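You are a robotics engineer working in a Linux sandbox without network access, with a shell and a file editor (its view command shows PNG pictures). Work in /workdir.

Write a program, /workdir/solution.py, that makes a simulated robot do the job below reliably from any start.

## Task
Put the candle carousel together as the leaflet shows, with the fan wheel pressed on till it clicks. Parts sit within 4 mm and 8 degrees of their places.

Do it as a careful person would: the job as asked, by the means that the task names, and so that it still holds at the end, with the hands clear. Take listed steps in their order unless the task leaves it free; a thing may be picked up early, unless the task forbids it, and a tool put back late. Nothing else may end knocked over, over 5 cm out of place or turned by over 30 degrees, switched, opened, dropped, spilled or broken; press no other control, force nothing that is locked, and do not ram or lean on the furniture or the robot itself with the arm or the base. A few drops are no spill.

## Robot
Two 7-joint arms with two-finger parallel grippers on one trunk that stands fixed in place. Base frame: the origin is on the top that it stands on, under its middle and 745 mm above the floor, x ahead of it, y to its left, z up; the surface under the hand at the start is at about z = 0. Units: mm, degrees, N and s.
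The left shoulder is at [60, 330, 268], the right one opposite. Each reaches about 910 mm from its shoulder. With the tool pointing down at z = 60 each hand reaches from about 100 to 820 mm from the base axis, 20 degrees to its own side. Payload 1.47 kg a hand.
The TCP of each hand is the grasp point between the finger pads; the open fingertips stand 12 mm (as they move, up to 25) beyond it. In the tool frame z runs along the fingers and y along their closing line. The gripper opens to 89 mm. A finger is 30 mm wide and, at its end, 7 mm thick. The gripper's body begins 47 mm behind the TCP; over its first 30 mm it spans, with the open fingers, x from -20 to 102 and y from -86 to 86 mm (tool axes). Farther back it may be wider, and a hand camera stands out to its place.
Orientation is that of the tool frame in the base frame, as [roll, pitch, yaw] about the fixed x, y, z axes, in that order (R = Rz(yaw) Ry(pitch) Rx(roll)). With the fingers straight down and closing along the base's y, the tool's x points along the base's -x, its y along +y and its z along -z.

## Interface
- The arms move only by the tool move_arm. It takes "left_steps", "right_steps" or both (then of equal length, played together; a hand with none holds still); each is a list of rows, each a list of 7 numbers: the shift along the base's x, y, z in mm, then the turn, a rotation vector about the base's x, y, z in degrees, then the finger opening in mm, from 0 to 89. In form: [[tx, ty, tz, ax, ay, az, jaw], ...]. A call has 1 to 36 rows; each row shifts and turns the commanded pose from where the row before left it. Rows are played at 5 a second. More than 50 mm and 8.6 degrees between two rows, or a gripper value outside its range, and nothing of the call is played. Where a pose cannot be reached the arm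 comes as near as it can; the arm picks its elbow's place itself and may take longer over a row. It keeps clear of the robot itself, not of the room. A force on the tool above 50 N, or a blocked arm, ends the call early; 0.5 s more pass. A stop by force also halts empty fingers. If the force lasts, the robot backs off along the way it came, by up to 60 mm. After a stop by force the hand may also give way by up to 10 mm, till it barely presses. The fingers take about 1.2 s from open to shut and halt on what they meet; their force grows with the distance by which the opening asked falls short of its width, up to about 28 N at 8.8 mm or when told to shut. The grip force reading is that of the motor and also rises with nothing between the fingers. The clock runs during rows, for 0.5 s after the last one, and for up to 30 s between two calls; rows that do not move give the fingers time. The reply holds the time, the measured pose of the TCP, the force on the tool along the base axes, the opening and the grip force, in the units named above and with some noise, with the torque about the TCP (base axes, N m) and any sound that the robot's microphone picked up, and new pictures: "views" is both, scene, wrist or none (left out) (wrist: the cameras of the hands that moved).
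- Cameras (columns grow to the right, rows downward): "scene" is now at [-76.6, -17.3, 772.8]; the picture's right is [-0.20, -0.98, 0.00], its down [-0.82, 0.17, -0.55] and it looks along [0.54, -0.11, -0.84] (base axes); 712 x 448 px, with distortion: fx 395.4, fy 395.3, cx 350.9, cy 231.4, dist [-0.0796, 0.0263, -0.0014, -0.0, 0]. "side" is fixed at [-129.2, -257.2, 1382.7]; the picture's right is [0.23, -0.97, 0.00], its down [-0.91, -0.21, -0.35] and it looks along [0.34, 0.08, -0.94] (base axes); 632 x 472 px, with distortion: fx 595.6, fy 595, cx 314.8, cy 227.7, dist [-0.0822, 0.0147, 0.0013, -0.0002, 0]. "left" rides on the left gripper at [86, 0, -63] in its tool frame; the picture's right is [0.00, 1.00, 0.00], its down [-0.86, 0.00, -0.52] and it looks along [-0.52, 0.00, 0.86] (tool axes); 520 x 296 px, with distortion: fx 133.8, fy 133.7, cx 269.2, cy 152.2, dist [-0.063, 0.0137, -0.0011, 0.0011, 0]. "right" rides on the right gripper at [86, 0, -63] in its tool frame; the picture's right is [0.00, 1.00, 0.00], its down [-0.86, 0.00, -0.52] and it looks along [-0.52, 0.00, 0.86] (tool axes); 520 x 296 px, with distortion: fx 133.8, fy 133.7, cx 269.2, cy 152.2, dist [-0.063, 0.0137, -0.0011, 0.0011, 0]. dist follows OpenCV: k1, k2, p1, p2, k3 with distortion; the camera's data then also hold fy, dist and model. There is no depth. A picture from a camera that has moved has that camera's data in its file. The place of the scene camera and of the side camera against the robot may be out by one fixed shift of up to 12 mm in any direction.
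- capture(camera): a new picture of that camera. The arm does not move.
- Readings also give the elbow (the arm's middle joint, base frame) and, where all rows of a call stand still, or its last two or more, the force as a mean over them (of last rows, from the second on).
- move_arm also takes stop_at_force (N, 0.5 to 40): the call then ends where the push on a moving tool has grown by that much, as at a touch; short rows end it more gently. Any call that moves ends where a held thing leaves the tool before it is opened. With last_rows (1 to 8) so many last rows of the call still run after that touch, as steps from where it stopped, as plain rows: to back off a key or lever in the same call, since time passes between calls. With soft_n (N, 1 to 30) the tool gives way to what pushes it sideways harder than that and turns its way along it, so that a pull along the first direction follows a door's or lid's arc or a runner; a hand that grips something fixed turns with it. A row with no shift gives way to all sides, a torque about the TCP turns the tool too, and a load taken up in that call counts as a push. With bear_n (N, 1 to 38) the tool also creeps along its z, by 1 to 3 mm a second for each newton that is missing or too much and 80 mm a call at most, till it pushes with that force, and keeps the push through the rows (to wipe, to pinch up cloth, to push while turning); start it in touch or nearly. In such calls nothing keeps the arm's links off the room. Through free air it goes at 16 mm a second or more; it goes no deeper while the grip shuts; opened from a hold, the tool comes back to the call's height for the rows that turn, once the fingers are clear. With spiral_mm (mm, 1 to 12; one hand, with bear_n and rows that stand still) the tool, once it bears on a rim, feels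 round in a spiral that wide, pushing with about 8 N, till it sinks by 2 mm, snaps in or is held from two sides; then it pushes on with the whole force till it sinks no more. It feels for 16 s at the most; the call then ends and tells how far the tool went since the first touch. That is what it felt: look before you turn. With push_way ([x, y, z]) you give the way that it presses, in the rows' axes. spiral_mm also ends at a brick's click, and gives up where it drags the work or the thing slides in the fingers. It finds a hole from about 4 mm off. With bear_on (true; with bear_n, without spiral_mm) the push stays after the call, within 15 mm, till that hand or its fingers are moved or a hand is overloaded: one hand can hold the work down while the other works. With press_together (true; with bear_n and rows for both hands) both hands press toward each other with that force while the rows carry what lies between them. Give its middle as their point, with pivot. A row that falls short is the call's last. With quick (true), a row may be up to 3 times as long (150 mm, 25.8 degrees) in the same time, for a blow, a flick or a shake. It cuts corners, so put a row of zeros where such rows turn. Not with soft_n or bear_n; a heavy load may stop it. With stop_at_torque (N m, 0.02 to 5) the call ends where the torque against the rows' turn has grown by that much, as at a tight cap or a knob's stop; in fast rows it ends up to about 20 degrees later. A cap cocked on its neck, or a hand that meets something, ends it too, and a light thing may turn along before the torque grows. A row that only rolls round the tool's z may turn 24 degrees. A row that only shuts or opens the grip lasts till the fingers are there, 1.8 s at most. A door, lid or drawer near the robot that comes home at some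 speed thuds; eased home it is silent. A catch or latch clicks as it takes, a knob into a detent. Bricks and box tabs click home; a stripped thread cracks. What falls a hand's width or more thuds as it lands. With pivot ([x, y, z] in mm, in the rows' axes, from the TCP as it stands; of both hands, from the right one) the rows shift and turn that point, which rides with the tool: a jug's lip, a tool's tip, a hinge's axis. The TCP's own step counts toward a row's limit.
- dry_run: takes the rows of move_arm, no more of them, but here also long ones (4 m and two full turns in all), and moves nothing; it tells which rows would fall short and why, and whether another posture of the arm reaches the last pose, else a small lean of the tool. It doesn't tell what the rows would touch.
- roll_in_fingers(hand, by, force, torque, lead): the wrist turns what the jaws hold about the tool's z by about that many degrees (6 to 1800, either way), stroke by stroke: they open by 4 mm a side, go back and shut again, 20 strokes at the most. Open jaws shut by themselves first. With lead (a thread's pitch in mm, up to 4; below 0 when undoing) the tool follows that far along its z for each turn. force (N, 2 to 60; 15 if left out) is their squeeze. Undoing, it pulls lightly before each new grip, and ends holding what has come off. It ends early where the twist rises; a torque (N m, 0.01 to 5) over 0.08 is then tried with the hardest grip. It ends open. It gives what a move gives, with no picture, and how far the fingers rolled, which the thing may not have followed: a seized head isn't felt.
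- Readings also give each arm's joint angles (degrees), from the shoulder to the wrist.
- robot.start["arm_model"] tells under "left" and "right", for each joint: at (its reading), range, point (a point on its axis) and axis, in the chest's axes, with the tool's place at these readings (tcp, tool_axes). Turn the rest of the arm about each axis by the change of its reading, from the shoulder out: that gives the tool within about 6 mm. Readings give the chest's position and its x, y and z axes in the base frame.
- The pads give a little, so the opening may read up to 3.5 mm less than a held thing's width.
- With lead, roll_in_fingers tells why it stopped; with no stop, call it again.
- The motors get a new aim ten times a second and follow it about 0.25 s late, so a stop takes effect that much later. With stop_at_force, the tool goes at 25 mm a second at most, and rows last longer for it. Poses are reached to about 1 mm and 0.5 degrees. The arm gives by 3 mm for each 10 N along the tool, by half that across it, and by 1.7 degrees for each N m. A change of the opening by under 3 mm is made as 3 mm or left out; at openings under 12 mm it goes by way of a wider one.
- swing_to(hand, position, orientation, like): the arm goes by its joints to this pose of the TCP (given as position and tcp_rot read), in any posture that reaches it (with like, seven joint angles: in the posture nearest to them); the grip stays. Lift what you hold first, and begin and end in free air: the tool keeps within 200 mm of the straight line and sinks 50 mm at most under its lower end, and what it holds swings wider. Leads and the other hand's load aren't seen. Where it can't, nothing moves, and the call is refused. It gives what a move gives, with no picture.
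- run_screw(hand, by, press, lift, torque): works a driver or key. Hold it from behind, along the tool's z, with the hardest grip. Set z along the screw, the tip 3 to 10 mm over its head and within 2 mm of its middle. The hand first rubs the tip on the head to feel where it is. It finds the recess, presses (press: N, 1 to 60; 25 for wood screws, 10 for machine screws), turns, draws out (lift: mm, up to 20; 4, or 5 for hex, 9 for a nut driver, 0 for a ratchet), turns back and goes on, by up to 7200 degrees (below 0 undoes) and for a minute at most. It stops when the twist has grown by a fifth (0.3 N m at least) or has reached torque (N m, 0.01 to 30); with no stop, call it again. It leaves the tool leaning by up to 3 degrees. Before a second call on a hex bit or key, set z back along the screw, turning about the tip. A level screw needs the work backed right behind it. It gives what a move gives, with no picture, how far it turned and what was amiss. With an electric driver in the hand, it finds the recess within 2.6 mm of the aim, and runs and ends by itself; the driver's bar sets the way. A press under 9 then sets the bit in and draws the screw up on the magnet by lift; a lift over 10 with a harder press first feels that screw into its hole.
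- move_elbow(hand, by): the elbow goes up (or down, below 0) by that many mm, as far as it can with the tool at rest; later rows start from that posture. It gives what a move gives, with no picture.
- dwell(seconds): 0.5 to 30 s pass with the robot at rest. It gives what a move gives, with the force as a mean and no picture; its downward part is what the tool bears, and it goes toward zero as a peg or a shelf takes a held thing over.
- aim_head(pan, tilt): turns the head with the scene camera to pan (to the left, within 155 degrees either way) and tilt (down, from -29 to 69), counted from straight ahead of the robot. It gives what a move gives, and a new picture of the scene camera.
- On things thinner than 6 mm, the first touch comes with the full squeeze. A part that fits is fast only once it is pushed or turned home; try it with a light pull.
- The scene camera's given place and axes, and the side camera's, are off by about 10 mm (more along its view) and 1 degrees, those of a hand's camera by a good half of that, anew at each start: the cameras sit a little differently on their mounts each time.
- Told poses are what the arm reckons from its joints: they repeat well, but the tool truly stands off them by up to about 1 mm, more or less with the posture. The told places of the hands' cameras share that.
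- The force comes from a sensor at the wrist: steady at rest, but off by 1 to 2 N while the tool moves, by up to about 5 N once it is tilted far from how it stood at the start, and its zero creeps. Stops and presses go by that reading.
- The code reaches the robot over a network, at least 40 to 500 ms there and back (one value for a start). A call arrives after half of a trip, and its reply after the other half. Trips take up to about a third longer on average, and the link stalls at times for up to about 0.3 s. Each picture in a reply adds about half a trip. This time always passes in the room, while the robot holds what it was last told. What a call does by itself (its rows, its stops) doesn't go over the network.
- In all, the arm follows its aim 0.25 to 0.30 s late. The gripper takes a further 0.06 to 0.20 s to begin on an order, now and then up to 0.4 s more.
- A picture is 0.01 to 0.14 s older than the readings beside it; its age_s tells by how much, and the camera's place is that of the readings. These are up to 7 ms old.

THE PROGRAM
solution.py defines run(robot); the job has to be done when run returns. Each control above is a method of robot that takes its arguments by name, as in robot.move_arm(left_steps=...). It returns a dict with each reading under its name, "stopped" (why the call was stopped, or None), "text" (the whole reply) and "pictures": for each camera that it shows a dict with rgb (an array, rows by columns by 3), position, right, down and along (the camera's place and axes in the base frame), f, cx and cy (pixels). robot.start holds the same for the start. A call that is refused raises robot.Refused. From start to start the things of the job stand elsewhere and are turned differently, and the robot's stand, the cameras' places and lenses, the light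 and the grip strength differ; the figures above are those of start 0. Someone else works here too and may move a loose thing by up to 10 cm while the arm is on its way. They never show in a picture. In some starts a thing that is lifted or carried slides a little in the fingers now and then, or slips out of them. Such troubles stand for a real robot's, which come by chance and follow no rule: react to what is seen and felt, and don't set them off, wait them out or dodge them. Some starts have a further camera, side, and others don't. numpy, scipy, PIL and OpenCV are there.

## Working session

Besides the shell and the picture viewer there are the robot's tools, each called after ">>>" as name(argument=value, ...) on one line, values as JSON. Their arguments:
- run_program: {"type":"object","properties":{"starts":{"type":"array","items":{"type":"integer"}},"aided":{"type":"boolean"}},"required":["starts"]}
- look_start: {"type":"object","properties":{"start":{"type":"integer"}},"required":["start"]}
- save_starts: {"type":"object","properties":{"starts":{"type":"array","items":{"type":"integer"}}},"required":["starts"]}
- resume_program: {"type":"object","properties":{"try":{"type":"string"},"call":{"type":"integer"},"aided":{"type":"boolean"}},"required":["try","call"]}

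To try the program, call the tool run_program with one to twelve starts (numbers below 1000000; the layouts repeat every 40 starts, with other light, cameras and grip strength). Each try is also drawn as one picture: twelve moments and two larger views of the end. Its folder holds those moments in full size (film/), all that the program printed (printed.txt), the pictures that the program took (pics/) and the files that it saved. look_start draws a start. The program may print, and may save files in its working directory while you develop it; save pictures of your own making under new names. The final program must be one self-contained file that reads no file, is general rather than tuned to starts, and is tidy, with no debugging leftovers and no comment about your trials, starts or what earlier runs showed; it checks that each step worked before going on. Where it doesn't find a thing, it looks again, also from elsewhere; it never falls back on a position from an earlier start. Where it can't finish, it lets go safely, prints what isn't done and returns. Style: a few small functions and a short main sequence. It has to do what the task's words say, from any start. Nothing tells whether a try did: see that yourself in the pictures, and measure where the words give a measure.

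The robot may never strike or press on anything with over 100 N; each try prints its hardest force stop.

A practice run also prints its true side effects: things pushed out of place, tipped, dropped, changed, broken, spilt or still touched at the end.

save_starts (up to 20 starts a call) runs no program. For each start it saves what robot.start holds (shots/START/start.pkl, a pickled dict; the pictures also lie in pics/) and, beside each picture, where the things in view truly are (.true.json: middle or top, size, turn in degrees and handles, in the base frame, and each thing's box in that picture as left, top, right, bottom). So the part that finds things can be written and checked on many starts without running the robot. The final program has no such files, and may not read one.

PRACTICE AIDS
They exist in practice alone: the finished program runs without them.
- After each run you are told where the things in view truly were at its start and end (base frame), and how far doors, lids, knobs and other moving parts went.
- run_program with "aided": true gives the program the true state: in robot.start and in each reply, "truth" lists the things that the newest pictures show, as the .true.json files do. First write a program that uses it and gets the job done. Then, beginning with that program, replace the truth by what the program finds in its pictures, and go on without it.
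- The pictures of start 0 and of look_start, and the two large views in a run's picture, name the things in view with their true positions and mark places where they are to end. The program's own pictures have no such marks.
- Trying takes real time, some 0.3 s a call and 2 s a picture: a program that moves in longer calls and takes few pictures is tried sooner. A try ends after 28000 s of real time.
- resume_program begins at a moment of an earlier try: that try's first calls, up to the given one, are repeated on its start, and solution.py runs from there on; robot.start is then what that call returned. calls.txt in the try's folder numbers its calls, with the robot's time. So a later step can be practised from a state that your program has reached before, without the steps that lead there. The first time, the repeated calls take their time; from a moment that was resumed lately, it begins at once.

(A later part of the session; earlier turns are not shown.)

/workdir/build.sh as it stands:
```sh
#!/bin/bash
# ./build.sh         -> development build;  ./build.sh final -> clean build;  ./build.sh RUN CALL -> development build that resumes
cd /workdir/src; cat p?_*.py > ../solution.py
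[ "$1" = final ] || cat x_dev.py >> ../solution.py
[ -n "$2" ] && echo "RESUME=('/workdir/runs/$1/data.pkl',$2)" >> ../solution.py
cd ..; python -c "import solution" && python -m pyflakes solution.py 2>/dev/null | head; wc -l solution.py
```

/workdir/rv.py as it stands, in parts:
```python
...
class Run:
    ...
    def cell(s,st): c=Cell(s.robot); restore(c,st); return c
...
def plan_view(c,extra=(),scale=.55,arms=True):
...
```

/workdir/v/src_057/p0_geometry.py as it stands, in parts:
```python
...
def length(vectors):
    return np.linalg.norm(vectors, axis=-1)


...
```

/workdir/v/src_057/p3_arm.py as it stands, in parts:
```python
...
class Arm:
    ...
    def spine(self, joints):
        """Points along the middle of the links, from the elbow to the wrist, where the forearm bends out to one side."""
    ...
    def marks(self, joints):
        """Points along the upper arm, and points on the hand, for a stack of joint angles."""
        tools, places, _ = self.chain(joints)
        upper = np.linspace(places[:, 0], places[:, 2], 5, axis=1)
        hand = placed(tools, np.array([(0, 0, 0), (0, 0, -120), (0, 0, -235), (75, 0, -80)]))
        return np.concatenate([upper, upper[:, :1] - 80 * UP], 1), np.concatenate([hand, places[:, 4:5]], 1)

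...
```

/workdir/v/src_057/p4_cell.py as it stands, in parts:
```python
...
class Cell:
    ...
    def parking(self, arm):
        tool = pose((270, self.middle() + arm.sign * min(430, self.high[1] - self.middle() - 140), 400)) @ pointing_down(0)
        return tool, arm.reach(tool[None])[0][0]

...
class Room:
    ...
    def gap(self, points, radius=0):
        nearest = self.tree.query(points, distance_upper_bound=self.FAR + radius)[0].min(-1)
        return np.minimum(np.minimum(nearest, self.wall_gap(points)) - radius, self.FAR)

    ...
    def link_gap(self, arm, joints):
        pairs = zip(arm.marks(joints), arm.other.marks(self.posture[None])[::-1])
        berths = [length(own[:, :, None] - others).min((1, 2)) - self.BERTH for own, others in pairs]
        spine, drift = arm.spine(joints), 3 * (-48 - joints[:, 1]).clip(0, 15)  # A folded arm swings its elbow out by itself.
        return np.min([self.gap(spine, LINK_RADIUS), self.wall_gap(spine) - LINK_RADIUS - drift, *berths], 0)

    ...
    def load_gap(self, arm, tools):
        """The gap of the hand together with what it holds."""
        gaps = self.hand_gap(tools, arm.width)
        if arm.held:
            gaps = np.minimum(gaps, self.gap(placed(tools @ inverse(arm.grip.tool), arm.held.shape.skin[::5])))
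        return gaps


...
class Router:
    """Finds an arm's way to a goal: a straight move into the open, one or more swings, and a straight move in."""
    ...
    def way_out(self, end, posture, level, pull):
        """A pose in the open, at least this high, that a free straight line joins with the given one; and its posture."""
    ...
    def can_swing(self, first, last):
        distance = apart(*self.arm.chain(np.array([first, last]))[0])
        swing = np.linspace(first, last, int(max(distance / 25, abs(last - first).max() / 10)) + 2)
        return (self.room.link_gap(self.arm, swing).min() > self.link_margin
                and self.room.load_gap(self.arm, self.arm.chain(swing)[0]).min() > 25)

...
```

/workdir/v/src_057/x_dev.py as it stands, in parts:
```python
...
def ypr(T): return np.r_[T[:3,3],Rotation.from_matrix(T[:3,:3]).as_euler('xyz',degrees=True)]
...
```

>>> run_program(starts=[300,301,302,303,304,305,306,307,308,309,310,311])

```text
start 300: the program ran to its end; ended at 1473 s after 800 calls; force stops 0; side effects: none; picture: runs/057_start300/film.png
truly, at the start (base frame, mm): carousel base middle [392.0, -59.0, 9.0], turned -85.0 degrees; red turntable middle [470.0, 130.0, 87.0], turned -90.0 degrees; wooden fir middle [231.0, 188.0, 31.0], turned 88.0 degrees; wooden snowman middle [488.0, 336.0, 28.0], turned -28.0 degrees; wooden bell middle [391.0, 329.0, 25.0], turned -152.0 degrees; turned post middle [500.0, 225.0, 71.0], turned -90.0 degrees; red candle middle [368.0, 105.0, 41.0], turned -90.0 degrees; turned post middle [470.0, 280.0, 71.0], turned -90.0 degrees; red candle middle [368.0, 165.0, 41.0], turned -90.0 degrees; turned post middle [435.0, 225.0, 71.0], turned -90.0 degrees; red candle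 middle [368.0, 225.0, 41.0], turned -90.0 degrees; green crown piece middle [347.0, -253.0, 31.0], turned -30.0 degrees; fan vane middle [220.0, -491.0, 9.0], turned -132.0 degrees; fan vane middle [344.0, -402.0, 29.0], turned 90.0 degrees; fan vane middle [620.0, -309.0, 9.0], turned -19.0 degrees; fan vane middle [432.0, -402.0, 29.0], turned 90.0 degrees
truly, at the end (base frame, mm): carousel base middle [392.0, -59.0, 9.0], turned -85.0 degrees; red turntable middle [392.0, -59.0, 84.0], turned -84.0 degrees; wooden fir middle [411.0, -84.0, 56.0], turned 89.0 degrees; wooden snowman middle [405.0, -31.0, 53.0], turned -24.0 degrees; wooden bell middle [362.0, -62.0, 49.0], turned -35.0 degrees; turned post middle [365.0, -117.0, 68.0], turned -130.0 degrees; red candle middle [427.0, 17.0, 41.0], turned -95.0 degrees; turned post middle [355.0, -7.0, 68.0], turned 16.0 degrees; red candle middle [440.0, -127.0, 41.0], turned -61.0 degrees; turned post middle [455.0, -53.0, 68.0], turned -138.0 degrees; red candle middle [309.0, -66.0, 41.0], turned 141.0 degrees; green crown piece middle [384.0, -47.0, 123.0], turned 36.0 degrees; fan vane middle [454.0, -87.0, 181.0], turned -24.0 degrees; fan vane middle [399.0, -126.0, 181.0], turned -85.0 degrees; fan vane middle [330.0, -31.0, 181.0], turned 156.0 degrees; fan vane middle [337.0, -99.0, 181.0], turned -144.0 degrees
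The carousel is complete.

start 301: the program ran to its end; ended at 1789 s after 922 calls; force stops 0; side effects: none; picture: runs/057_start301/film.png
truly, at the start (base frame, mm): carousel base middle [345.0, -60.0, 9.0], turned -90.0 degrees; red turntable middle [470.0, 130.0, 87.0], turned -90.0 degrees; wooden fir middle [487.0, 48.0, 31.0], turned 84.0 degrees; wooden snowman middle [271.0, 318.0, 28.0], turned 167.0 degrees; wooden bell middle [478.0, 330.0, 25.0], turned -133.0 degrees; turned post middle [500.0, 225.0, 71.0], turned -90.0 degrees; red candle middle [368.0, 105.0, 41.0], turned -90.0 degrees; turned post middle [470.0, 280.0, 71.0], turned -90.0 degrees; red candle middle [368.0, 165.0, 41.0], turned -90.0 degrees; turned post middle [435.0, 225.0, 71.0], turned -90.0 degrees; red candle middle [368.0, 225.0, 41.0], turned -90.0 degrees; green crown piece middle [299.0, -249.0, 31.0], turned -29.0 degrees; fan vane middle [206.0, -440.0, 11.0], turned 72.0 degrees; fan vane middle [300.0, -398.0, 29.0], turned 91.0 degrees; fan vane middle [344.0, -397.0, 29.0], turned 91.0 degrees; fan vane middle [440.0, -506.0, 9.0], turned -4.0 degrees
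truly, at the end (base frame, mm): carousel base middle [345.0, -60.0, 9.0], turned -90.0 degrees; red turntable middle [345.0, -60.0, 84.0], turned -89.0 degrees; wooden fir middle [361.0, -87.0, 56.0], turned 124.0 degrees; wooden snowman middle [361.0, -33.0, 53.0], turned -69.0 degrees; wooden bell middle [315.0, -61.0, 49.0], turned -25.0 degrees; turned post middle [313.0, -116.0, 68.0], turned -138.0 degrees; red candle middle [387.0, 12.0, 41.0], turned -96.0 degrees; turned post middle [313.0, -5.0, 68.0], turned 3.0 degrees; red candle middle [387.0, -132.0, 41.0], turned -103.0 degrees; turned post middle [409.0, -60.0, 68.0], turned -146.0 degrees; red candle middle [262.0, -60.0, 41.0], turned 135.0 degrees; green crown piece middle [339.0, -48.0, 123.0], turned 30.0 degrees; fan vane middle [404.0, -94.0, 181.0], turned -30.0 degrees; fan vane middle [345.0, -128.0, 181.0], turned -91.0 degrees; fan vane middle [286.0, -94.0, 181.0], turned -150.0 degrees; fan vane middle [345.0, 8.0, 181.0], turned 90.0 degrees
Trouble: the other hand cannot take the vane
Trouble: the other hand cannot take the vane
The carousel is complete.

start 302: the program ran to its end; ended at 1524 s after 807 calls; force stops 0; side effects: none; picture: runs/057_start302/film.png
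truly, at the start (base frame, mm): carousel base middle [332.0, -64.0, 9.0], turned -91.0 degrees; red turntable middle [645.0, 263.0, 80.0], turned 115.0 degrees; wooden fir middle [473.0, 13.0, 31.0], turned 92.0 degrees; wooden snowman middle [358.0, 382.0, 28.0], turned -162.0 degrees; wooden bell middle [204.0, 99.0, 25.0], turned -104.0 degrees; turned post middle [500.0, 225.0, 71.0], turned -90.0 degrees; red candle middle [368.0, 105.0, 41.0], turned -90.0 degrees; turned post middle [470.0, 280.0, 71.0], turned -90.0 degrees; red candle middle [368.0, 165.0, 41.0], turned -90.0 degrees; turned post middle [435.0, 225.0, 71.0], turned -90.0 degrees; red candle middle [368.0, 225.0, 41.0], turned -90.0 degrees; green crown piece middle [347.0, -253.0, 31.0], turned -30.0 degrees; fan vane middle [199.0, -292.0, 9.0], turned 101.0 degrees; fan vane middle [574.0, -462.0, 9.0], turned -99.0 degrees; fan vane middle [447.0, -507.0, 9.0], turned 151.0 degrees; fan vane middle [432.0, -402.0, 29.0], turned 90.0 degrees
truly, at the end (base frame, mm): carousel base middle [333.0, -64.0, 9.0], turned -91.0 degrees; red turntable middle [333.0, -64.0, 84.0], turned 29.0 degrees; wooden fir middle [347.0, -91.0, 56.0], turned 103.0 degrees; wooden snowman middle [348.0, -38.0, 53.0], turned -112.0 degrees; wooden bell middle [302.0, -63.0, 49.0], turned 146.0 degrees; turned post middle [299.0, -119.0, 68.0], turned -146.0 degrees; red candle middle [375.0, 7.0, 41.0], turned -97.0 degrees; turned post middle [302.0, -8.0, 68.0], turned -44.0 degrees; red candle middle [373.0, -137.0, 41.0], turned -89.0 degrees; turned post middle [396.0, -65.0, 68.0], turned -153.0 degrees; red candle middle [249.0, -62.0, 41.0], turned 135.0 degrees; green crown piece middle [326.0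, -52.0, 123.0], turned 29.0 degrees; fan vane middle [275.0, -29.0, 181.0], turned 149.0 degrees; fan vane middle [391.0, -99.0, 181.0], turned -31.0 degrees; fan vane middle [334.0, 4.0, 181.0], turned 89.0 degrees; fan vane middle [274.0, -97.0, 181.0], turned -151.0 degrees
The carousel is complete.

start 303: the program ran to its end; ended at 401 s after 183 calls; force stops 0; side effects: none; picture: runs/057_start303/film.png
truly, at the start (base frame, mm): carousel base middle [321.0, -44.0, 9.0], turned -91.0 degrees; red turntable middle [470.0, 130.0, 87.0], turned -90.0 degrees; wooden fir middle [505.0, -119.0, 31.0], turned 60.0 degrees; wooden snowman middle [229.0, 148.0, 28.0], turned 153.0 degrees; wooden bell middle [578.0, 284.0, 25.0], turned -136.0 degrees; turned post middle [500.0, 225.0, 71.0], turned -90.0 degrees; red candle middle [368.0, 105.0, 41.0], turned -90.0 degrees; turned post middle [470.0, 280.0, 71.0], turned -90.0 degrees; red candle middle [368.0, 165.0, 41.0], turned -90.0 degrees; turned post middle [435.0, 225.0, 71.0], turned -90.0 degrees; red candle middle [368.0, 225.0, 41.0], turned -90.0 degrees; green crown piece middle [329.0, -248.0, 31.0], turned -30.0 degrees; fan vane middle [282.0, -398.0, 29.0], turned 90.0 degrees; fan vane middle [352.0, -528.0, 9.0], turned -124.0 degrees; fan vane middle [208.0, -475.0, 8.0], turned -124.0 degrees; fan vane middle [414.0, -397.0, 29.0], turned 90.0 degrees
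truly, at the end (base frame, mm): carousel base middle [321.0, -44.0, 9.0], turned -91.0 degrees; red turntable middle [321.0, -44.0, 84.0], turned -93.0 degrees; wooden fir middle [335.0, -71.0, 56.0], turned 101.0 degrees; wooden snowman middle [338.0, -18.0, 53.0], turned 133.0 degrees; wooden bell middle [578.0, 284.0, 25.0], turned -136.0 degrees; turned post middle [500.0, 225.0, 71.0], turned -90.0 degrees; red candle middle [368.0, 105.0, 41.0], turned -90.0 degrees; turned post middle [470.0, 280.0, 71.0], turned -90.0 degrees; red candle middle [368.0, 165.0, 41.0], turned -90.0 degrees; turned post middle [435.0, 225.0, 71.0], turned -90.0 degrees; red candle middle [368.0, 225.0, 41.0], turned -90.0 degrees; green crown piece middle [329.0, -248.0, 31.0], turned -30.0 degrees; fan vane middle [282.0, -398.0, 29.0], turned 90.0 degrees; fan vane middle [352.0, -528.0, 9.0], turned -124.0 degrees; fan vane middle [208.0, -475.0, 8.0], turned -124.0 degrees; fan vane middle [414.0, -397.0, 29.0], turned 90.0 degrees
Trouble: no free way for the left hand
Trouble: no free way for the left hand
Trouble: no free way for the left hand
Trouble: no free way for the left hand
Trouble: no free way for the left hand
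Trouble: no free way for the left hand
Trouble: no free way for the left hand
Trouble: no free way for the left hand
Trouble: no free way for the left hand
Trouble: no free way for the left hand
Trouble: no free way for the left hand
Trouble: no free way for the left hand
Trouble: no free way for the left hand
Trouble: no free way for the left hand
Trouble: no free way for the left hand
Trouble: no free way for the left hand
Trouble: no free way for the left hand
Trouble: no free way for the left hand
Trouble: no free way for the right hand
Trouble: no free way for the left hand
Not done: bell, post, crown, candle, wheel, vane, finial

start 304: the program ran to its end; ended at 1826 s after 967 calls; force stops 0; side effects: none; picture: runs/057_start304/film.png
truly, at the start (base frame, mm): carousel base middle [300.0, -97.0, 9.0], turned -90.0 degrees; red turntable middle [420.0, 80.0, 87.0], turned -90.0 degrees; wooden fir middle [224.0, 281.0, 31.0], turned 100.0 degrees; wooden snowman middle [188.0, 115.0, 28.0], turned 54.0 degrees; wooden bell middle [207.0, 183.0, 25.0], turned 66.0 degrees; turned post middle [450.0, 175.0, 71.0], turned -90.0 degrees; red candle middle [318.0, 55.0, 41.0], turned -90.0 degrees; turned post middle [420.0, 230.0, 71.0], turned -90.0 degrees; red candle middle [318.0, 115.0, 41.0], turned -90.0 degrees; turned post middle [385.0, 175.0, 71.0], turned -90.0 degrees; red candle middle [318.0, 175.0, 41.0], turned -90.0 degrees; green crown piece middle [297.0, -303.0, 31.0], turned -30.0 degrees; fan vane middle [204.0, -553.0, 11.0], turned -1.0 degrees; fan vane middle [294.0, -452.0, 29.0], turned 90.0 degrees; fan vane middle [338.0, -452.0, 29.0], turned 90.0 degrees; fan vane middle [382.0, -452.0, 29.0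], turned 90.0 degrees
truly, at the end (base frame, mm): carousel base middle [300.0, -97.0, 9.0], turned -90.0 degrees; red turntable middle [301.0, -97.0, 84.0], turned -91.0 degrees; wooden fir middle [315.0, -124.0, 56.0], turned 75.0 degrees; wooden snowman middle [317.0, -70.0, 53.0], turned 41.0 degrees; wooden bell middle [270.0, -96.0, 49.0], turned -33.0 degrees; turned post middle [364.0, -97.0, 68.0], turned -78.0 degrees; red candle middle [342.0, -25.0, 41.0], turned -93.0 degrees; turned post middle [268.0, -41.0, 68.0], turned 71.0 degrees; red candle middle [342.0, -169.0, 41.0], turned -85.0 degrees; turned post middle [269.0, -152.0, 68.0], turned 133.0 degrees; red candle middle [218.0, -97.0, 41.0], turned 146.0 degrees; green crown piece middle [293.0, -109.0, 123.0], turned 150.0 degrees; fan vane middle [301.0, -29.0, 181.0], turned 89.0 degrees; fan vane middle [241.0, -130.0, 181.0], turned -151.0 degrees; fan vane middle [299.0, -164.0, 181.0], turned -91.0 degrees; fan vane middle [242.0, -62.0, 181.0], turned 149.0 degrees
Trouble: the fir slipped out
Trouble: the vane is not where it was
The carousel is complete.

start 305: the program ran to its end; ended at 1507 s after 794 calls; force stops 0; side effects: none; picture: runs/057_start305/film.png
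truly, at the start (base frame, mm): carousel base middle [362.0, -115.0, 9.0], turned -91.0 degrees; red turntable middle [227.0, 61.0, 76.0], turned 98.0 degrees; wooden fir middle [325.0, 322.0, 31.0], turned 17.0 degrees; wooden snowman middle [229.0, 216.0, 28.0], turned -65.0 degrees; wooden bell middle [269.0, 294.0, 10.0], turned 163.0 degrees; turned post middle [491.0, 184.0, 71.0], turned -89.0 degrees; red candle middle [362.0, 61.0, 41.0], turned -89.0 degrees; turned post middle [460.0, 238.0, 71.0], turned -89.0 degrees; red candle middle [361.0, 121.0, 41.0], turned -89.0 degrees; turned post middle [426.0, 183.0, 71.0], turned -89.0 degrees; red candle middle [359.0, 181.0, 41.0], turned -89.0 degrees; green crown piece middle [347.0, -303.0, 31.0], turned -30.0 degrees; fan vane middle [300.0, -452.0, 29.0], turned 90.0 degrees; fan vane middle [344.0, -452.0, 29.0], turned 90.0 degrees; fan vane middle [616.0, -485.0, 9.0], turned -23.0 degrees; fan vane middle [201.0, -489.0, 9.0], turned -158.0 degrees
truly, at the end (base frame, mm): carousel base middle [362.0, -115.0, 9.0], turned -91.0 degrees; red turntable middle [362.0, -115.0, 84.0], turned 30.0 degrees; wooden fir middle [377.0, -141.0, 56.0], turned -46.0 degrees; wooden snowman middle [377.0, -88.0, 53.0], turned 49.0 degrees; wooden bell middle [331.0, -114.0, 49.0], turned -77.0 degrees; turned post middle [328.0, -170.0, 68.0], turned -147.0 degrees; red candle middle [402.0, -188.0, 41.0], turned -99.0 degrees; turned post middle [331.0, -59.0, 68.0], turned 18.0 degrees; red candle middle [405.0, -44.0, 41.0], turned -97.0 degrees; turned post middle [426.0, -117.0, 68.0], turned -146.0 degrees; red candle middle [278.0, -113.0, 41.0], turned 153.0 degrees; green crown piece middle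 [355.0, -103.0, 123.0], turned 29.0 degrees; fan vane middle [361.0, -183.0, 181.0], turned -91.0 degrees; fan vane middle [302.0, -147.0, 181.0], turned -151.0 degrees; fan vane middle [422.0, -83.0, 181.0], turned 29.0 degrees; fan vane middle [363.0, -47.0, 181.0], turned 88.0 degrees
The carousel is complete.

start 306: the program ran to its end; ended at 1539 s after 834 calls; force stops 0; side effects: none; picture: runs/057_start306/film.png
truly, at the start (base frame, mm): carousel base middle [345.0, -10.0, 9.0], turned -90.0 degrees; red turntable middle [470.0, 180.0, 87.0], turned -90.0 degrees; wooden fir middle [219.0, 234.0, 31.0], turned -53.0 degrees; wooden snowman middle [475.0, 392.0, 28.0], turned 31.0 degrees; wooden bell middle [207.0, -32.0, 25.0], turned 55.0 degrees; turned post middle [500.0, 275.0, 71.0], turned -90.0 degrees; red candle middle [368.0, 155.0, 41.0], turned -90.0 degrees; turned post middle [470.0, 330.0, 71.0], turned -90.0 degrees; red candle middle [368.0, 215.0, 41.0], turned -90.0 degrees; turned post middle [435.0, 275.0, 71.0], turned -90.0 degrees; red candle middle [368.0, 275.0, 41.0], turned -90.0 degrees; green crown piece middle [303.0, -230.0, 31.0], turned -38.0 degrees; fan vane middle [235.0, -371.0, 29.0], turned 82.0 degrees; fan vane middle [279.0, -378.0, 29.0], turned 82.0 degrees; fan vane middle [322.0, -384.0, 29.0], turned 82.0 degrees; fan vane middle [366.0, -390.0, 29.0], turned 82.0 degrees
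truly, at the end (base frame, mm): carousel base middle [345.0, -10.0, 9.0], turned -90.0 degrees; red turntable middle [345.0, -10.0, 84.0], turned -88.0 degrees; wooden fir middle [361.0, -36.0, 56.0], turned -59.0 degrees; wooden snowman middle [360.0, 17.0, 53.0], turned 72.0 degrees; wooden bell middle [314.0, -11.0, 49.0], turned -20.0 degrees; turned post middle [313.0, -66.0, 68.0], turned -136.0 degrees; red candle middle [387.0, 62.0, 41.0], turned -93.0 degrees; turned post middle [313.0, 45.0, 68.0], turned -24.0 degrees; red candle middle [387.0, -82.0, 41.0], turned -105.0 degrees; turned post middle [409.0, -10.0, 68.0], turned -165.0 degrees; red candle middle [262.0, -10.0, 41.0], turned 137.0 degrees; green crown piece middle [360.0, -10.0, 123.0], turned -90.0 degrees; fan vane middle [346.0, 57.0, 181.0], turned 90.0 degrees; fan vane middle [286.0, -44.0, 181.0], turned -150.0 degrees; fan vane middle [345.0, -78.0, 181.0], turned -90.0 degrees; fan vane middle [404.0, -44.0, 181.0], turned -31.0 degrees
Trouble: the vane slipped out
Trouble: the other hand cannot take the vane
The carousel is complete.

start 307: the program ran to its end; ended at 1972 s after 868 calls; force stops 0; side effects: none; picture: runs/057_start307/film.png
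truly, at the start (base frame, mm): carousel base middle [336.0, -56.0, 9.0], turned -88.0 degrees; red turntable middle [454.0, 125.0, 87.0], turned -91.0 degrees; wooden fir middle [273.0, 331.0, 31.0], turned -102.0 degrees; wooden snowman middle [417.0, 377.0, 28.0], turned 99.0 degrees; wooden bell middle [403.0, 350.0, 10.0], turned -147.0 degrees; turned post middle [485.0, 220.0, 71.0], turned -91.0 degrees; red candle middle [351.0, 102.0, 41.0], turned -91.0 degrees; turned post middle [456.0, 275.0, 71.0], turned -91.0 degrees; red candle middle [352.0, 162.0, 41.0], turned -91.0 degrees; turned post middle [420.0, 221.0, 71.0], turned -91.0 degrees; red candle middle [353.0, 222.0, 41.0], turned -91.0 degrees; green crown piece middle [347.0, -253.0, 31.0], turned -30.0 degrees; fan vane middle [426.0, -503.0, 9.0], turned 157.0 degrees; fan vane middle [309.0, -526.0, 9.0], turned -93.0 degrees; fan vane middle [206.0, -423.0, 9.0], turned 125.0 degrees; fan vane middle [432.0, -402.0, 29.0], turned 90.0 degrees
truly, at the end (base frame, mm): carousel base middle [337.0, -56.0, 9.0], turned -88.0 degrees; red turntable middle [337.0, -56.0, 84.0], turned -91.0 degrees; wooden fir middle [352.0, -82.0, 56.0], turned 150.0 degrees; wooden snowman middle [352.0, -29.0, 53.0], turned 117.0 degrees; wooden bell middle [306.0, -55.0, 49.0], turned 135.0 degrees; turned post middle [307.0, -112.0, 68.0], turned -135.0 degrees; red candle middle [375.0, 18.0, 41.0], turned -102.0 degrees; turned post middle [303.0, -2.0, 68.0], turned -118.0 degrees; red candle middle [380.0, -126.0, 41.0], turned -88.0 degrees; turned post middle [401.0, -54.0, 68.0], turned -136.0 degrees; red candle middle [253.0, -58.0, 41.0], turned 138.0 degrees; green crown piece middle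 [329.0, -44.0, 123.0], turned 32.0 degrees; fan vane middle [395.0, -20.0, 181.0], turned 31.0 degrees; fan vane middle [396.0, -88.0, 181.0], turned -29.0 degrees; fan vane middle [277.0, -23.0, 181.0], turned 151.0 degrees; fan vane middle [279.0, -91.0, 181.0], turned -149.0 degrees
Trouble: the post slipped out
The carousel is complete.

start 308: the program ran to its end; ended at 1522 s after 797 calls; force stops 0; side effects: none; picture: runs/057_start308/film.png
truly, at the start (base frame, mm): carousel base middle [297.0, -51.0, 9.0], turned -88.0 degrees; red turntable middle [385.0, 372.0, 76.0], turned 100.0 degrees; wooden fir middle [213.0, 208.0, 31.0], turned -137.0 degrees; wooden snowman middle [259.0, 156.0, 28.0], turned 112.0 degrees; wooden bell middle [255.0, 88.0, 25.0], turned -8.0 degrees; turned post middle [501.0, 237.0, 71.0], turned -92.0 degrees; red candle middle [365.0, 121.0, 41.0], turned -92.0 degrees; turned post middle [473.0, 293.0, 71.0], turned -92.0 degrees; red candle middle [367.0, 181.0, 41.0], turned -92.0 degrees; turned post middle [436.0, 239.0, 71.0], turned -92.0 degrees; red candle middle [369.0, 241.0, 41.0], turned -92.0 degrees; green crown piece middle [329.0, -246.0, 31.0], turned -30.0 degrees; fan vane middle [282.0, -395.0, 29.0], turned 90.0 degrees; fan vane middle [326.0, -395.0, 29.0], turned 90.0 degrees; fan vane middle [207.0, -404.0, 9.0], turned 106.0 degrees; fan vane middle [518.0, -440.0, 29.0], turned -80.0 degrees
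truly, at the end (base frame, mm): carousel base middle [297.0, -52.0, 9.0], turned -88.0 degrees; red turntable middle [297.0, -52.0, 84.0], turned 34.0 degrees; wooden fir middle [314.0, -77.0, 56.0], turned -172.0 degrees; wooden snowman middle [311.0, -24.0, 53.0], turned -11.0 degrees; wooden bell middle [266.0, -54.0, 49.0], turned -29.0 degrees; turned post middle [361.0, -49.0, 68.0], turned -79.0 degrees; red candle middle [337.0, 22.0, 41.0], turned -92.0 degrees; turned post middle [264.0, 3.0, 68.0], turned -112.0 degrees; red candle middle [340.0, -122.0, 41.0], turned -109.0 degrees; turned post middle [267.0, -108.0, 68.0], turned 156.0 degrees; red candle middle [214.0, -54.0, 41.0], turned 135.0 degrees; green crown piece middle [290.0, -40.0, 123.0], turned 32.0 degrees; fan vane middle [240.0, -87.0, 181.0], turned -148.0 degrees; fan vane middle [300.0, -119.0, 181.0], turned -88.0 degrees; fan vane middle [295.0, 16.0, 181.0], turned 92.0 degrees; fan vane middle [357.0, -83.0, 181.0], turned -28.0 degrees
The carousel is complete.

start 309: the program ran to its end; ended at 1532 s after 797 calls; force stops 0; side effects: none; picture: runs/057_start309/film.png
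truly, at the start (base frame, mm): carousel base middle [355.0, -59.0, 9.0], turned 90.0 degrees; red turntable middle [470.0, 130.0, 87.0], turned -90.0 degrees; wooden fir middle [211.0, 65.0, 10.0], turned -116.0 degrees; wooden snowman middle [316.0, 357.0, 28.0], turned 164.0 degrees; wooden bell middle [250.0, 306.0, 25.0], turned -30.0 degrees; turned post middle [500.0, 225.0, 71.0], turned -90.0 degrees; red candle middle [368.0, 105.0, 41.0], turned -90.0 degrees; turned post middle [470.0, 280.0, 71.0], turned -90.0 degrees; red candle middle [368.0, 165.0, 41.0], turned -90.0 degrees; turned post middle [435.0, 225.0, 71.0], turned -90.0 degrees; red candle middle [368.0, 225.0, 41.0], turned -90.0 degrees; green crown piece middle [347.0, -253.0, 31.0], turned -30.0 degrees; fan vane middle [245.0, -470.0, 9.0], turned 136.0 degrees; fan vane middle [203.0, -387.0, 9.0], turned 158.0 degrees; fan vane middle [388.0, -402.0, 29.0], turned 90.0 degrees; fan vane middle [478.0, -508.0, 9.0], turned -6.0 degrees
truly, at the end (base frame, mm): carousel base middle [355.0, -59.0, 9.0], turned 90.0 degrees; red turntable middle [355.0, -59.0, 84.0], turned -150.0 degrees; wooden fir middle [386.0, -59.0, 56.0], turned -103.0 degrees; wooden snowman middle [339.0, -33.0, 53.0], turned -102.0 degrees; wooden bell middle [340.0, -86.0, 49.0], turned -122.0 degrees; turned post middle [387.0, -4.0, 68.0], turned -16.0 degrees; red candle middle [438.0, -60.0, 41.0], turned -151.0 degrees; turned post middle [291.0, -59.0, 68.0], turned 130.0 degrees; red candle middle [313.0, -131.0, 41.0], turned -149.0 degrees; turned post middle [387.0, -115.0, 68.0], turned -170.0 degrees; red candle middle [314.0, 13.0, 41.0], turned 40.0 degrees; green crown piece middle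 [341.0, -60.0, 123.0], turned 90.0 degrees; fan vane middle [355.0, 8.0, 181.0], turned 90.0 degrees; fan vane middle [297.0, -25.0, 181.0], turned 149.0 degrees; fan vane middle [296.0, -93.0, 181.0], turned -150.0 degrees; fan vane middle [414.0, -93.0, 181.0], turned -30.0 degrees
The carousel is complete.

start 310: the program ran to its end; ended at 1730 s after 851 calls; force stops 0; side effects: none; picture: runs/057_start310/film.png
truly, at the start (base frame, mm): carousel base middle [323.0, -57.0, 9.0], turned -90.0 degrees; red turntable middle [451.0, 125.0, 87.0], turned -94.0 degrees; wooden fir middle [249.0, 290.0, 31.0], turned -159.0 degrees; wooden snowman middle [340.0, 326.0, 28.0], turned 137.0 degrees; wooden bell middle [292.0, 352.0, 25.0], turned -85.0 degrees; turned post middle [488.0, 218.0, 71.0], turned -94.0 degrees; red candle middle [348.0, 107.0, 41.0], turned -94.0 degrees; turned post middle [462.0, 275.0, 71.0], turned -94.0 degrees; red candle middle [352.0, 167.0, 41.0], turned -94.0 degrees; turned post middle [423.0, 222.0, 71.0], turned -94.0 degrees; red candle middle [356.0, 227.0, 41.0], turned -94.0 degrees; green crown piece middle [251.0, -266.0, 31.0], turned -31.0 degrees; fan vane middle [203.0, -415.0, 29.0], turned 89.0 degrees; fan vane middle [247.0, -415.0, 29.0], turned 89.0 degrees; fan vane middle [291.0, -415.0, 29.0], turned 89.0 degrees; fan vane middle [150.0, -485.0, 9.0], turned 78.0 degrees
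truly, at the end (base frame, mm): carousel base middle [324.0, -57.0, 9.0], turned -90.0 degrees; red turntable middle [323.0, -58.0, 84.0], turned -89.0 degrees; wooden fir middle [339.0, -84.0, 56.0], turned 149.0 degrees; wooden snowman middle [338.0, -31.0, 53.0], turned 121.0 degrees; wooden bell middle [292.0, -58.0, 49.0], turned 104.0 degrees; turned post middle [291.0, -113.0, 68.0], turned -141.0 degrees; red candle middle [365.0, 15.0, 41.0], turned -105.0 degrees; turned post middle [292.0, -2.0, 68.0], turned -44.0 degrees; red candle middle [365.0, -130.0, 41.0], turned -92.0 degrees; turned post middle [388.0, -57.0, 68.0], turned -146.0 degrees; red candle middle [240.0, -57.0, 41.0], turned 141.0 degrees; green crown piece middle [316.0, -45.0, 123.0], turned 30.0 degrees; fan vane middle [382.0, -92.0, 181.0], turned -30.0 degrees; fan vane middle [265.0, -23.0, 181.0], turned 149.0 degrees; fan vane middle [264.0, -91.0, 181.0], turned -151.0 degrees; fan vane middle [383.0, -24.0, 181.0], turned 30.0 degrees
Trouble: the other hand cannot take the vane
The carousel is complete.

start 311: the program ran to its end; ended at 1667 s after 872 calls; force stops 0; side effects: none; picture: runs/057_start311/film.png
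truly, at the start (base frame, mm): carousel base middle [390.0, -54.0, 9.0], turned -84.0 degrees; red turntable middle [470.0, 130.0, 87.0], turned -90.0 degrees; wooden fir middle [278.0, 366.0, 10.0], turned 153.0 degrees; wooden snowman middle [236.0, 173.0, 28.0], turned -7.0 degrees; wooden bell middle [228.0, 294.0, 25.0], turned 97.0 degrees; turned post middle [500.0, 225.0, 71.0], turned -90.0 degrees; red candle middle [368.0, 105.0, 41.0], turned -90.0 degrees; turned post middle [470.0, 280.0, 71.0], turned -90.0 degrees; red candle middle [368.0, 165.0, 41.0], turned -90.0 degrees; turned post middle [435.0, 225.0, 71.0], turned -90.0 degrees; red candle middle [368.0, 225.0, 41.0], turned -90.0 degrees; green crown piece middle [347.0, -253.0, 31.0], turned -30.0 degrees; fan vane middle [300.0, -402.0, 29.0], turned 90.0 degrees; fan vane middle [387.0, -511.0, 9.0], turned -167.0 degrees; fan vane middle [388.0, -402.0, 29.0], turned 90.0 degrees; fan vane middle [241.0, -473.0, 6.0], turned -101.0 degrees
truly, at the end (base frame, mm): carousel base middle [390.0, -54.0, 9.0], turned -84.0 degrees; red turntable middle [390.0, -54.0, 84.0], turned -85.0 degrees; wooden fir middle [408.0, -79.0, 56.0], turned 108.0 degrees; wooden snowman middle [404.0, -26.0, 53.0], turned 8.0 degrees; wooden bell middle [360.0, -56.0, 49.0], turned -51.0 degrees; turned post middle [364.0, -112.0, 68.0], turned -135.0 degrees; red candle middle [424.0, 22.0, 41.0], turned -96.0 degrees; turned post middle [353.0, -2.0, 68.0], turned 17.0 degrees; red candle middle [439.0, -122.0, 41.0], turned -80.0 degrees; turned post middle [454.0, -47.0, 68.0], turned -143.0 degrees; red candle middle [307.0, -62.0, 41.0], turned 150.0 degrees; green crown piece middle [382.0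, -42.0, 123.0], turned 36.0 degrees; fan vane middle [396.0, -121.0, 181.0], turned -85.0 degrees; fan vane middle [446.0, -15.0, 181.0], turned 35.0 degrees; fan vane middle [335.0, -93.0, 181.0], turned -145.0 degrees; fan vane middle [452.0, -82.0, 181.0], turned -25.0 degrees
Trouble: there is no room to grip the vane
Trouble: the other hand cannot take the finial
The carousel is complete.
```

View /workdir/runs/057_start303/film.png

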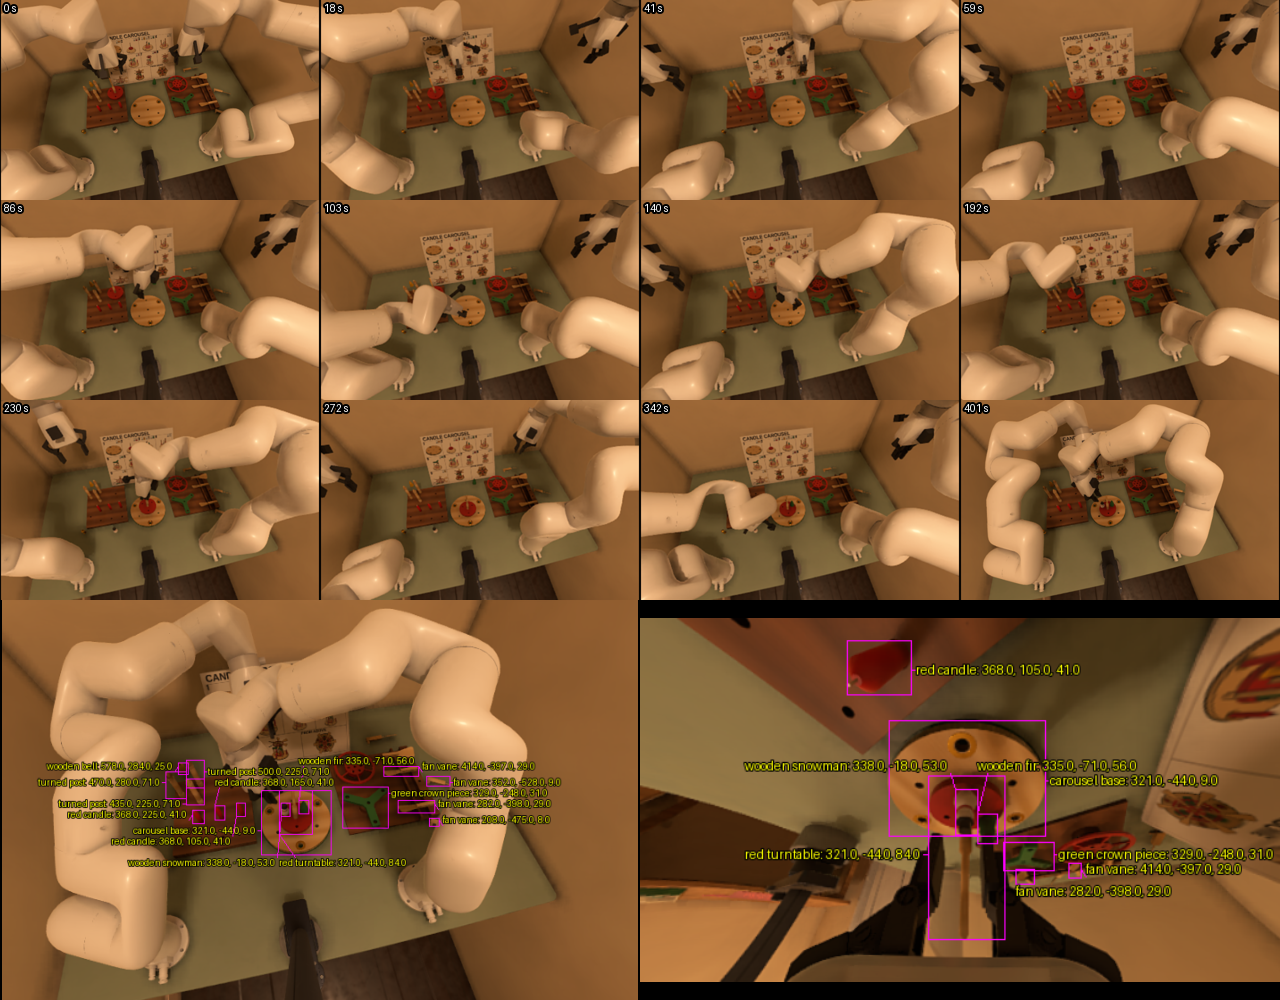

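```bash
cd /workdir; tail -22 runs/057_start303/calls.txt | cut -c1-250; ls runs/057_start303/pics | tail -5; ./build.sh
```

```text
162 360.4 s move_arm
163 361.5 s move_arm
164 362.7 s move_arm
165 366.0 s move_arm
166 367.9 s move_arm
167 370.9 s move_arm
168 372.0 s move_arm
169 374.2 s move_arm
170 376.3 s swing_to
171 378.2 s move_arm
172 381.2 s move_arm
173 382.6 s swing_to
174 384.6 s swing_to
175 385.9 s move_arm
176 387.0 s move_arm
177 388.2 s move_arm
178 389.6 s move_arm
179 395.0 s move_arm
180 396.5 s move_arm
181 398.4 s move_arm
182 399.5 s move_arm
183 400.7 s move_arm
212_left.png
217_right.json
217_right.png
218_left.json
218_left.png
1985 solution.py
```

>>> run_program(starts=[303])

```text
start 303: the program ran to its end; ended at 1563 s after 794 calls; force stops 0; side effects: none; picture: runs/058_start303/film.png
truly, at the start (base frame, mm): carousel base middle [321.0, -44.0, 9.0], turned -91.0 degrees; red turntable middle [470.0, 130.0, 87.0], turned -90.0 degrees; wooden fir middle [505.0, -119.0, 31.0], turned 60.0 degrees; wooden snowman middle [229.0, 148.0, 28.0], turned 153.0 degrees; wooden bell middle [578.0, 284.0, 25.0], turned -136.0 degrees; turned post middle [500.0, 225.0, 71.0], turned -90.0 degrees; red candle middle [368.0, 105.0, 41.0], turned -90.0 degrees; turned post middle [470.0, 280.0, 71.0], turned -90.0 degrees; red candle middle [368.0, 165.0, 41.0], turned -90.0 degrees; turned post middle [435.0, 225.0, 71.0], turned -90.0 degrees; red candle middle [368.0, 225.0, 41.0], turned -90.0 degrees; green crown piece middle [329.0, -248.0, 31.0], turned -30.0 degrees; fan vane middle [282.0, -398.0, 29.0], turned 90.0 degrees; fan vane middle [352.0, -528.0, 9.0], turned -124.0 degrees; fan vane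 middle [208.0, -475.0, 8.0], turned -124.0 degrees; fan vane middle [414.0, -397.0, 29.0], turned 90.0 degrees
truly, at the end (base frame, mm): carousel base middle [321.0, -45.0, 9.0], turned -91.0 degrees; red turntable middle [321.0, -45.0, 84.0], turned -90.0 degrees; wooden fir middle [337.0, -71.0, 56.0], turned 113.0 degrees; wooden snowman middle [336.0, -18.0, 53.0], turned 138.0 degrees; wooden bell middle [290.0, -45.0, 49.0], turned -1.0 degrees; turned post middle [288.0, -100.0, 68.0], turned -145.0 degrees; red candle middle [364.0, 27.0, 41.0], turned -102.0 degrees; turned post middle [290.0, 12.0, 68.0], turned -40.0 degrees; red candle middle [361.0, -117.0, 41.0], turned -95.0 degrees; turned post middle [385.0, -46.0, 68.0], turned -152.0 degrees; red candle middle [237.0, -43.0, 41.0], turned 139.0 degrees; green crown piece middle [314.0, -33.0, 123.0], turned 29.0 degrees; fan vane middle [261.0, -77.0, 181.0], turned -152.0 degrees; fan vane middle [380.0, -80.0, 181.0], turned -31.0 degrees; fan vane middle [323.0, 23.0, 181.0], turned 89.0 degrees; fan vane middle [320.0, -112.0, 181.0], turned -91.0 degrees
The carousel is complete.
calls 794 pics 164 real 960 cpu 124 built 19
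```

```bash
cd /workdir && grep -n "mount bell" runs/058_start303/trace.txt && C=$(grep "mount bell" runs/058_start303/trace.txt | head -1 | awk '{print $1}') && ./build.sh 058_start303 $C && echo "CAP=100" >> solution.py && tail -3 solution.py
```

```text
160: 186  219 mount bell
1986 solution.py
    note('cpu',{k:round(v) for k,v in Dev.cpu.items()}); print('calls',Dev.calls,'pics',Dev.pics,'real %.0f cpu %.0f'%(time.time()-Dev.t0,time.process_time()),'built',len(Dev.cell.built)-1)
RESUME=('/workdir/runs/058_start303/data.pkl',186)
CAP=100
```

>>> resume_program(try="057_start303", call=183)

```text
start 303: the program ran to its end; ended at 401 s after 0 calls; force stops 0; side effects: none; picture: runs/059_start303/film.png
truly, at the start (base frame, mm): carousel base middle [321.0, -44.0, 9.0], turned -91.0 degrees; red turntable middle [470.0, 130.0, 87.0], turned -90.0 degrees; wooden fir middle [505.0, -119.0, 31.0], turned 60.0 degrees; wooden snowman middle [229.0, 148.0, 28.0], turned 153.0 degrees; wooden bell middle [578.0, 284.0, 25.0], turned -136.0 degrees; turned post middle [500.0, 225.0, 71.0], turned -90.0 degrees; red candle middle [368.0, 105.0, 41.0], turned -90.0 degrees; turned post middle [470.0, 280.0, 71.0], turned -90.0 degrees; red candle middle [368.0, 165.0, 41.0], turned -90.0 degrees; turned post middle [435.0, 225.0, 71.0], turned -90.0 degrees; red candle middle [368.0, 225.0, 41.0], turned -90.0 degrees; green crown piece middle [329.0, -248.0, 31.0], turned -30.0 degrees; fan vane middle [282.0, -398.0, 29.0], turned 90.0 degrees; fan vane middle [352.0, -528.0, 9.0], turned -124.0 degrees; fan vane middle [208.0, -475.0, 8.0], turned -124.0 degrees; fan vane middle [414.0, -397.0, 29.0], turned 90.0 degrees
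truly, at the end (base frame, mm): carousel base middle [321.0, -44.0, 9.0], turned -91.0 degrees; red turntable middle [321.0, -44.0, 84.0], turned -93.0 degrees; wooden fir middle [335.0, -71.0, 56.0], turned 101.0 degrees; wooden snowman middle [338.0, -18.0, 53.0], turned 133.0 degrees; wooden bell middle [578.0, 284.0, 25.0], turned -136.0 degrees; turned post middle [500.0, 225.0, 71.0], turned -90.0 degrees; red candle middle [368.0, 105.0, 41.0], turned -90.0 degrees; turned post middle [470.0, 280.0, 71.0], turned -90.0 degrees; red candle middle [368.0, 165.0, 41.0], turned -90.0 degrees; turned post middle [435.0, 225.0, 71.0], turned -90.0 degrees; red candle middle [368.0, 225.0, 41.0], turned -90.0 degrees; green crown piece middle [329.0, -248.0, 31.0], turned -30.0 degrees; fan vane middle [282.0, -398.0, 29.0], turned 90.0 degrees; fan vane middle [352.0, -528.0, 9.0], turned -124.0 degrees; fan vane middle [208.0, -475.0, 8.0], turned -124.0 degrees; fan vane middle [414.0, -397.0, 29.0], turned 90.0 degrees
Trouble: no free way for the left hand
Trouble: no free way for the left hand
Trouble: no free way for the left hand
Trouble: no free way for the left hand
Trouble: no free way for the left hand
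Trouble: no free way for the left hand
Trouble: no free way for the left hand
Trouble: no free way for the left hand
Trouble: no free way for the left hand
Trouble: no free way for the left hand
Trouble: no free way for the left hand
Trouble: no free way for the left hand
Trouble: no free way for the left hand
Trouble: no free way for the left hand
Trouble: no free way for the left hand
Trouble: no free way for the left hand
Trouble: no free way for the left hand
Trouble: no free way for the left hand
Trouble: no free way for the right hand
Trouble: no free way for the left hand
Not done: bell, post, crown, candle, wheel, vane, finial
calls 186 pics 0 real 13 cpu 14 built 3
```

```bash
cd /workdir && export OMP_NUM_THREADS=1 && cat > a78.py <<'E'
from rv import *
r=Run('059_start303'); c=r.cell(r.states[0][4])
for a in c.arms:
    print(a.side,ypr(a.tool),a.joints,a.width)
    room=c.room(a,parked=False); j=a.joints[None]
    pairs=zip(a.marks(j),a.other.marks(room.posture[None])[::-1])
    print(' hand gap',room.load_gap(a,a.tool[None]),'link',room.link_gap(a,j),'berths',[length(o[:,:,None]-p).min()-175 for o,p in pairs],'spine',room.gap(a.spine(j)[0][:,None],60))
    R=Router(c,a,*c.parking(a)); print(' margin',R.link_margin)
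    for level,pull in itertools.product(range(100,400,55),(0,.3,.6)):
        o=R.way_out(a.tool,a.joints,level,pull); print('  ',level,pull,o and (o[0][:3,3],R.can_swing(o[1],c.parking(a)[1])),end=';')
    print()
cv2.imwrite('v/m.png',plan_view(c))
E
python a78.py
```

```text
left [ 480.8    2.3  220.  -179.9   44.8    8.3] [ 23.6  48.2   4.5  52.6  23.5 115.6  39.2] 31.3
 hand gap [19.3] link [22.1] berths [np.float64(69.86412500442705), np.float64(351.68100308634325)] spine [35.  35.  35.  35.  35.  35.  33.5 27.5 22.1 30.8 35.  35.  35.  35.  23.9 35. ]
 margin 10
   100 0 None;   100 0.3 None;   100 0.6 None;   155 0 None;   155 0.3 None;   155 0.6 None;   210 0 None;   210 0.3 None;   210 0.6 None;   265 0 None;   265 0.3 None;   265 0.6 None;   320 0 None;   320 0.3 None;   320 0.6 None;   375 0 None;   375 0.3 None;   375 0.6 None;
right [352.9   7.3 129.4 179.9  20.   56.6] [ 48.1  17.7   2.2 109.3  -3.   73.   -4.9] 27.1
 hand gap [19.2] link [32.] berths [np.float64(351.68100308634325), np.float64(69.86412500442705)] spine [35. 35. 35. 35. 35. 35. 35. 35. 35. 35. 35. 35. 35. 35. 35. 32.]
 margin 10
   100 0 None;   100 0.3 None;   100 0.6 None;   155 0 None;   155 0.3 None;   155 0.6 None;   210 0 None;   210 0.3 None;   210 0.6 None;   265 0 None;   265 0.3 None;   265 0.6 None;   320 0 None;   320 0.3 None;   320 0.6 None;   375 0 None;   375 0.3 None;   375 0.6 None;
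```

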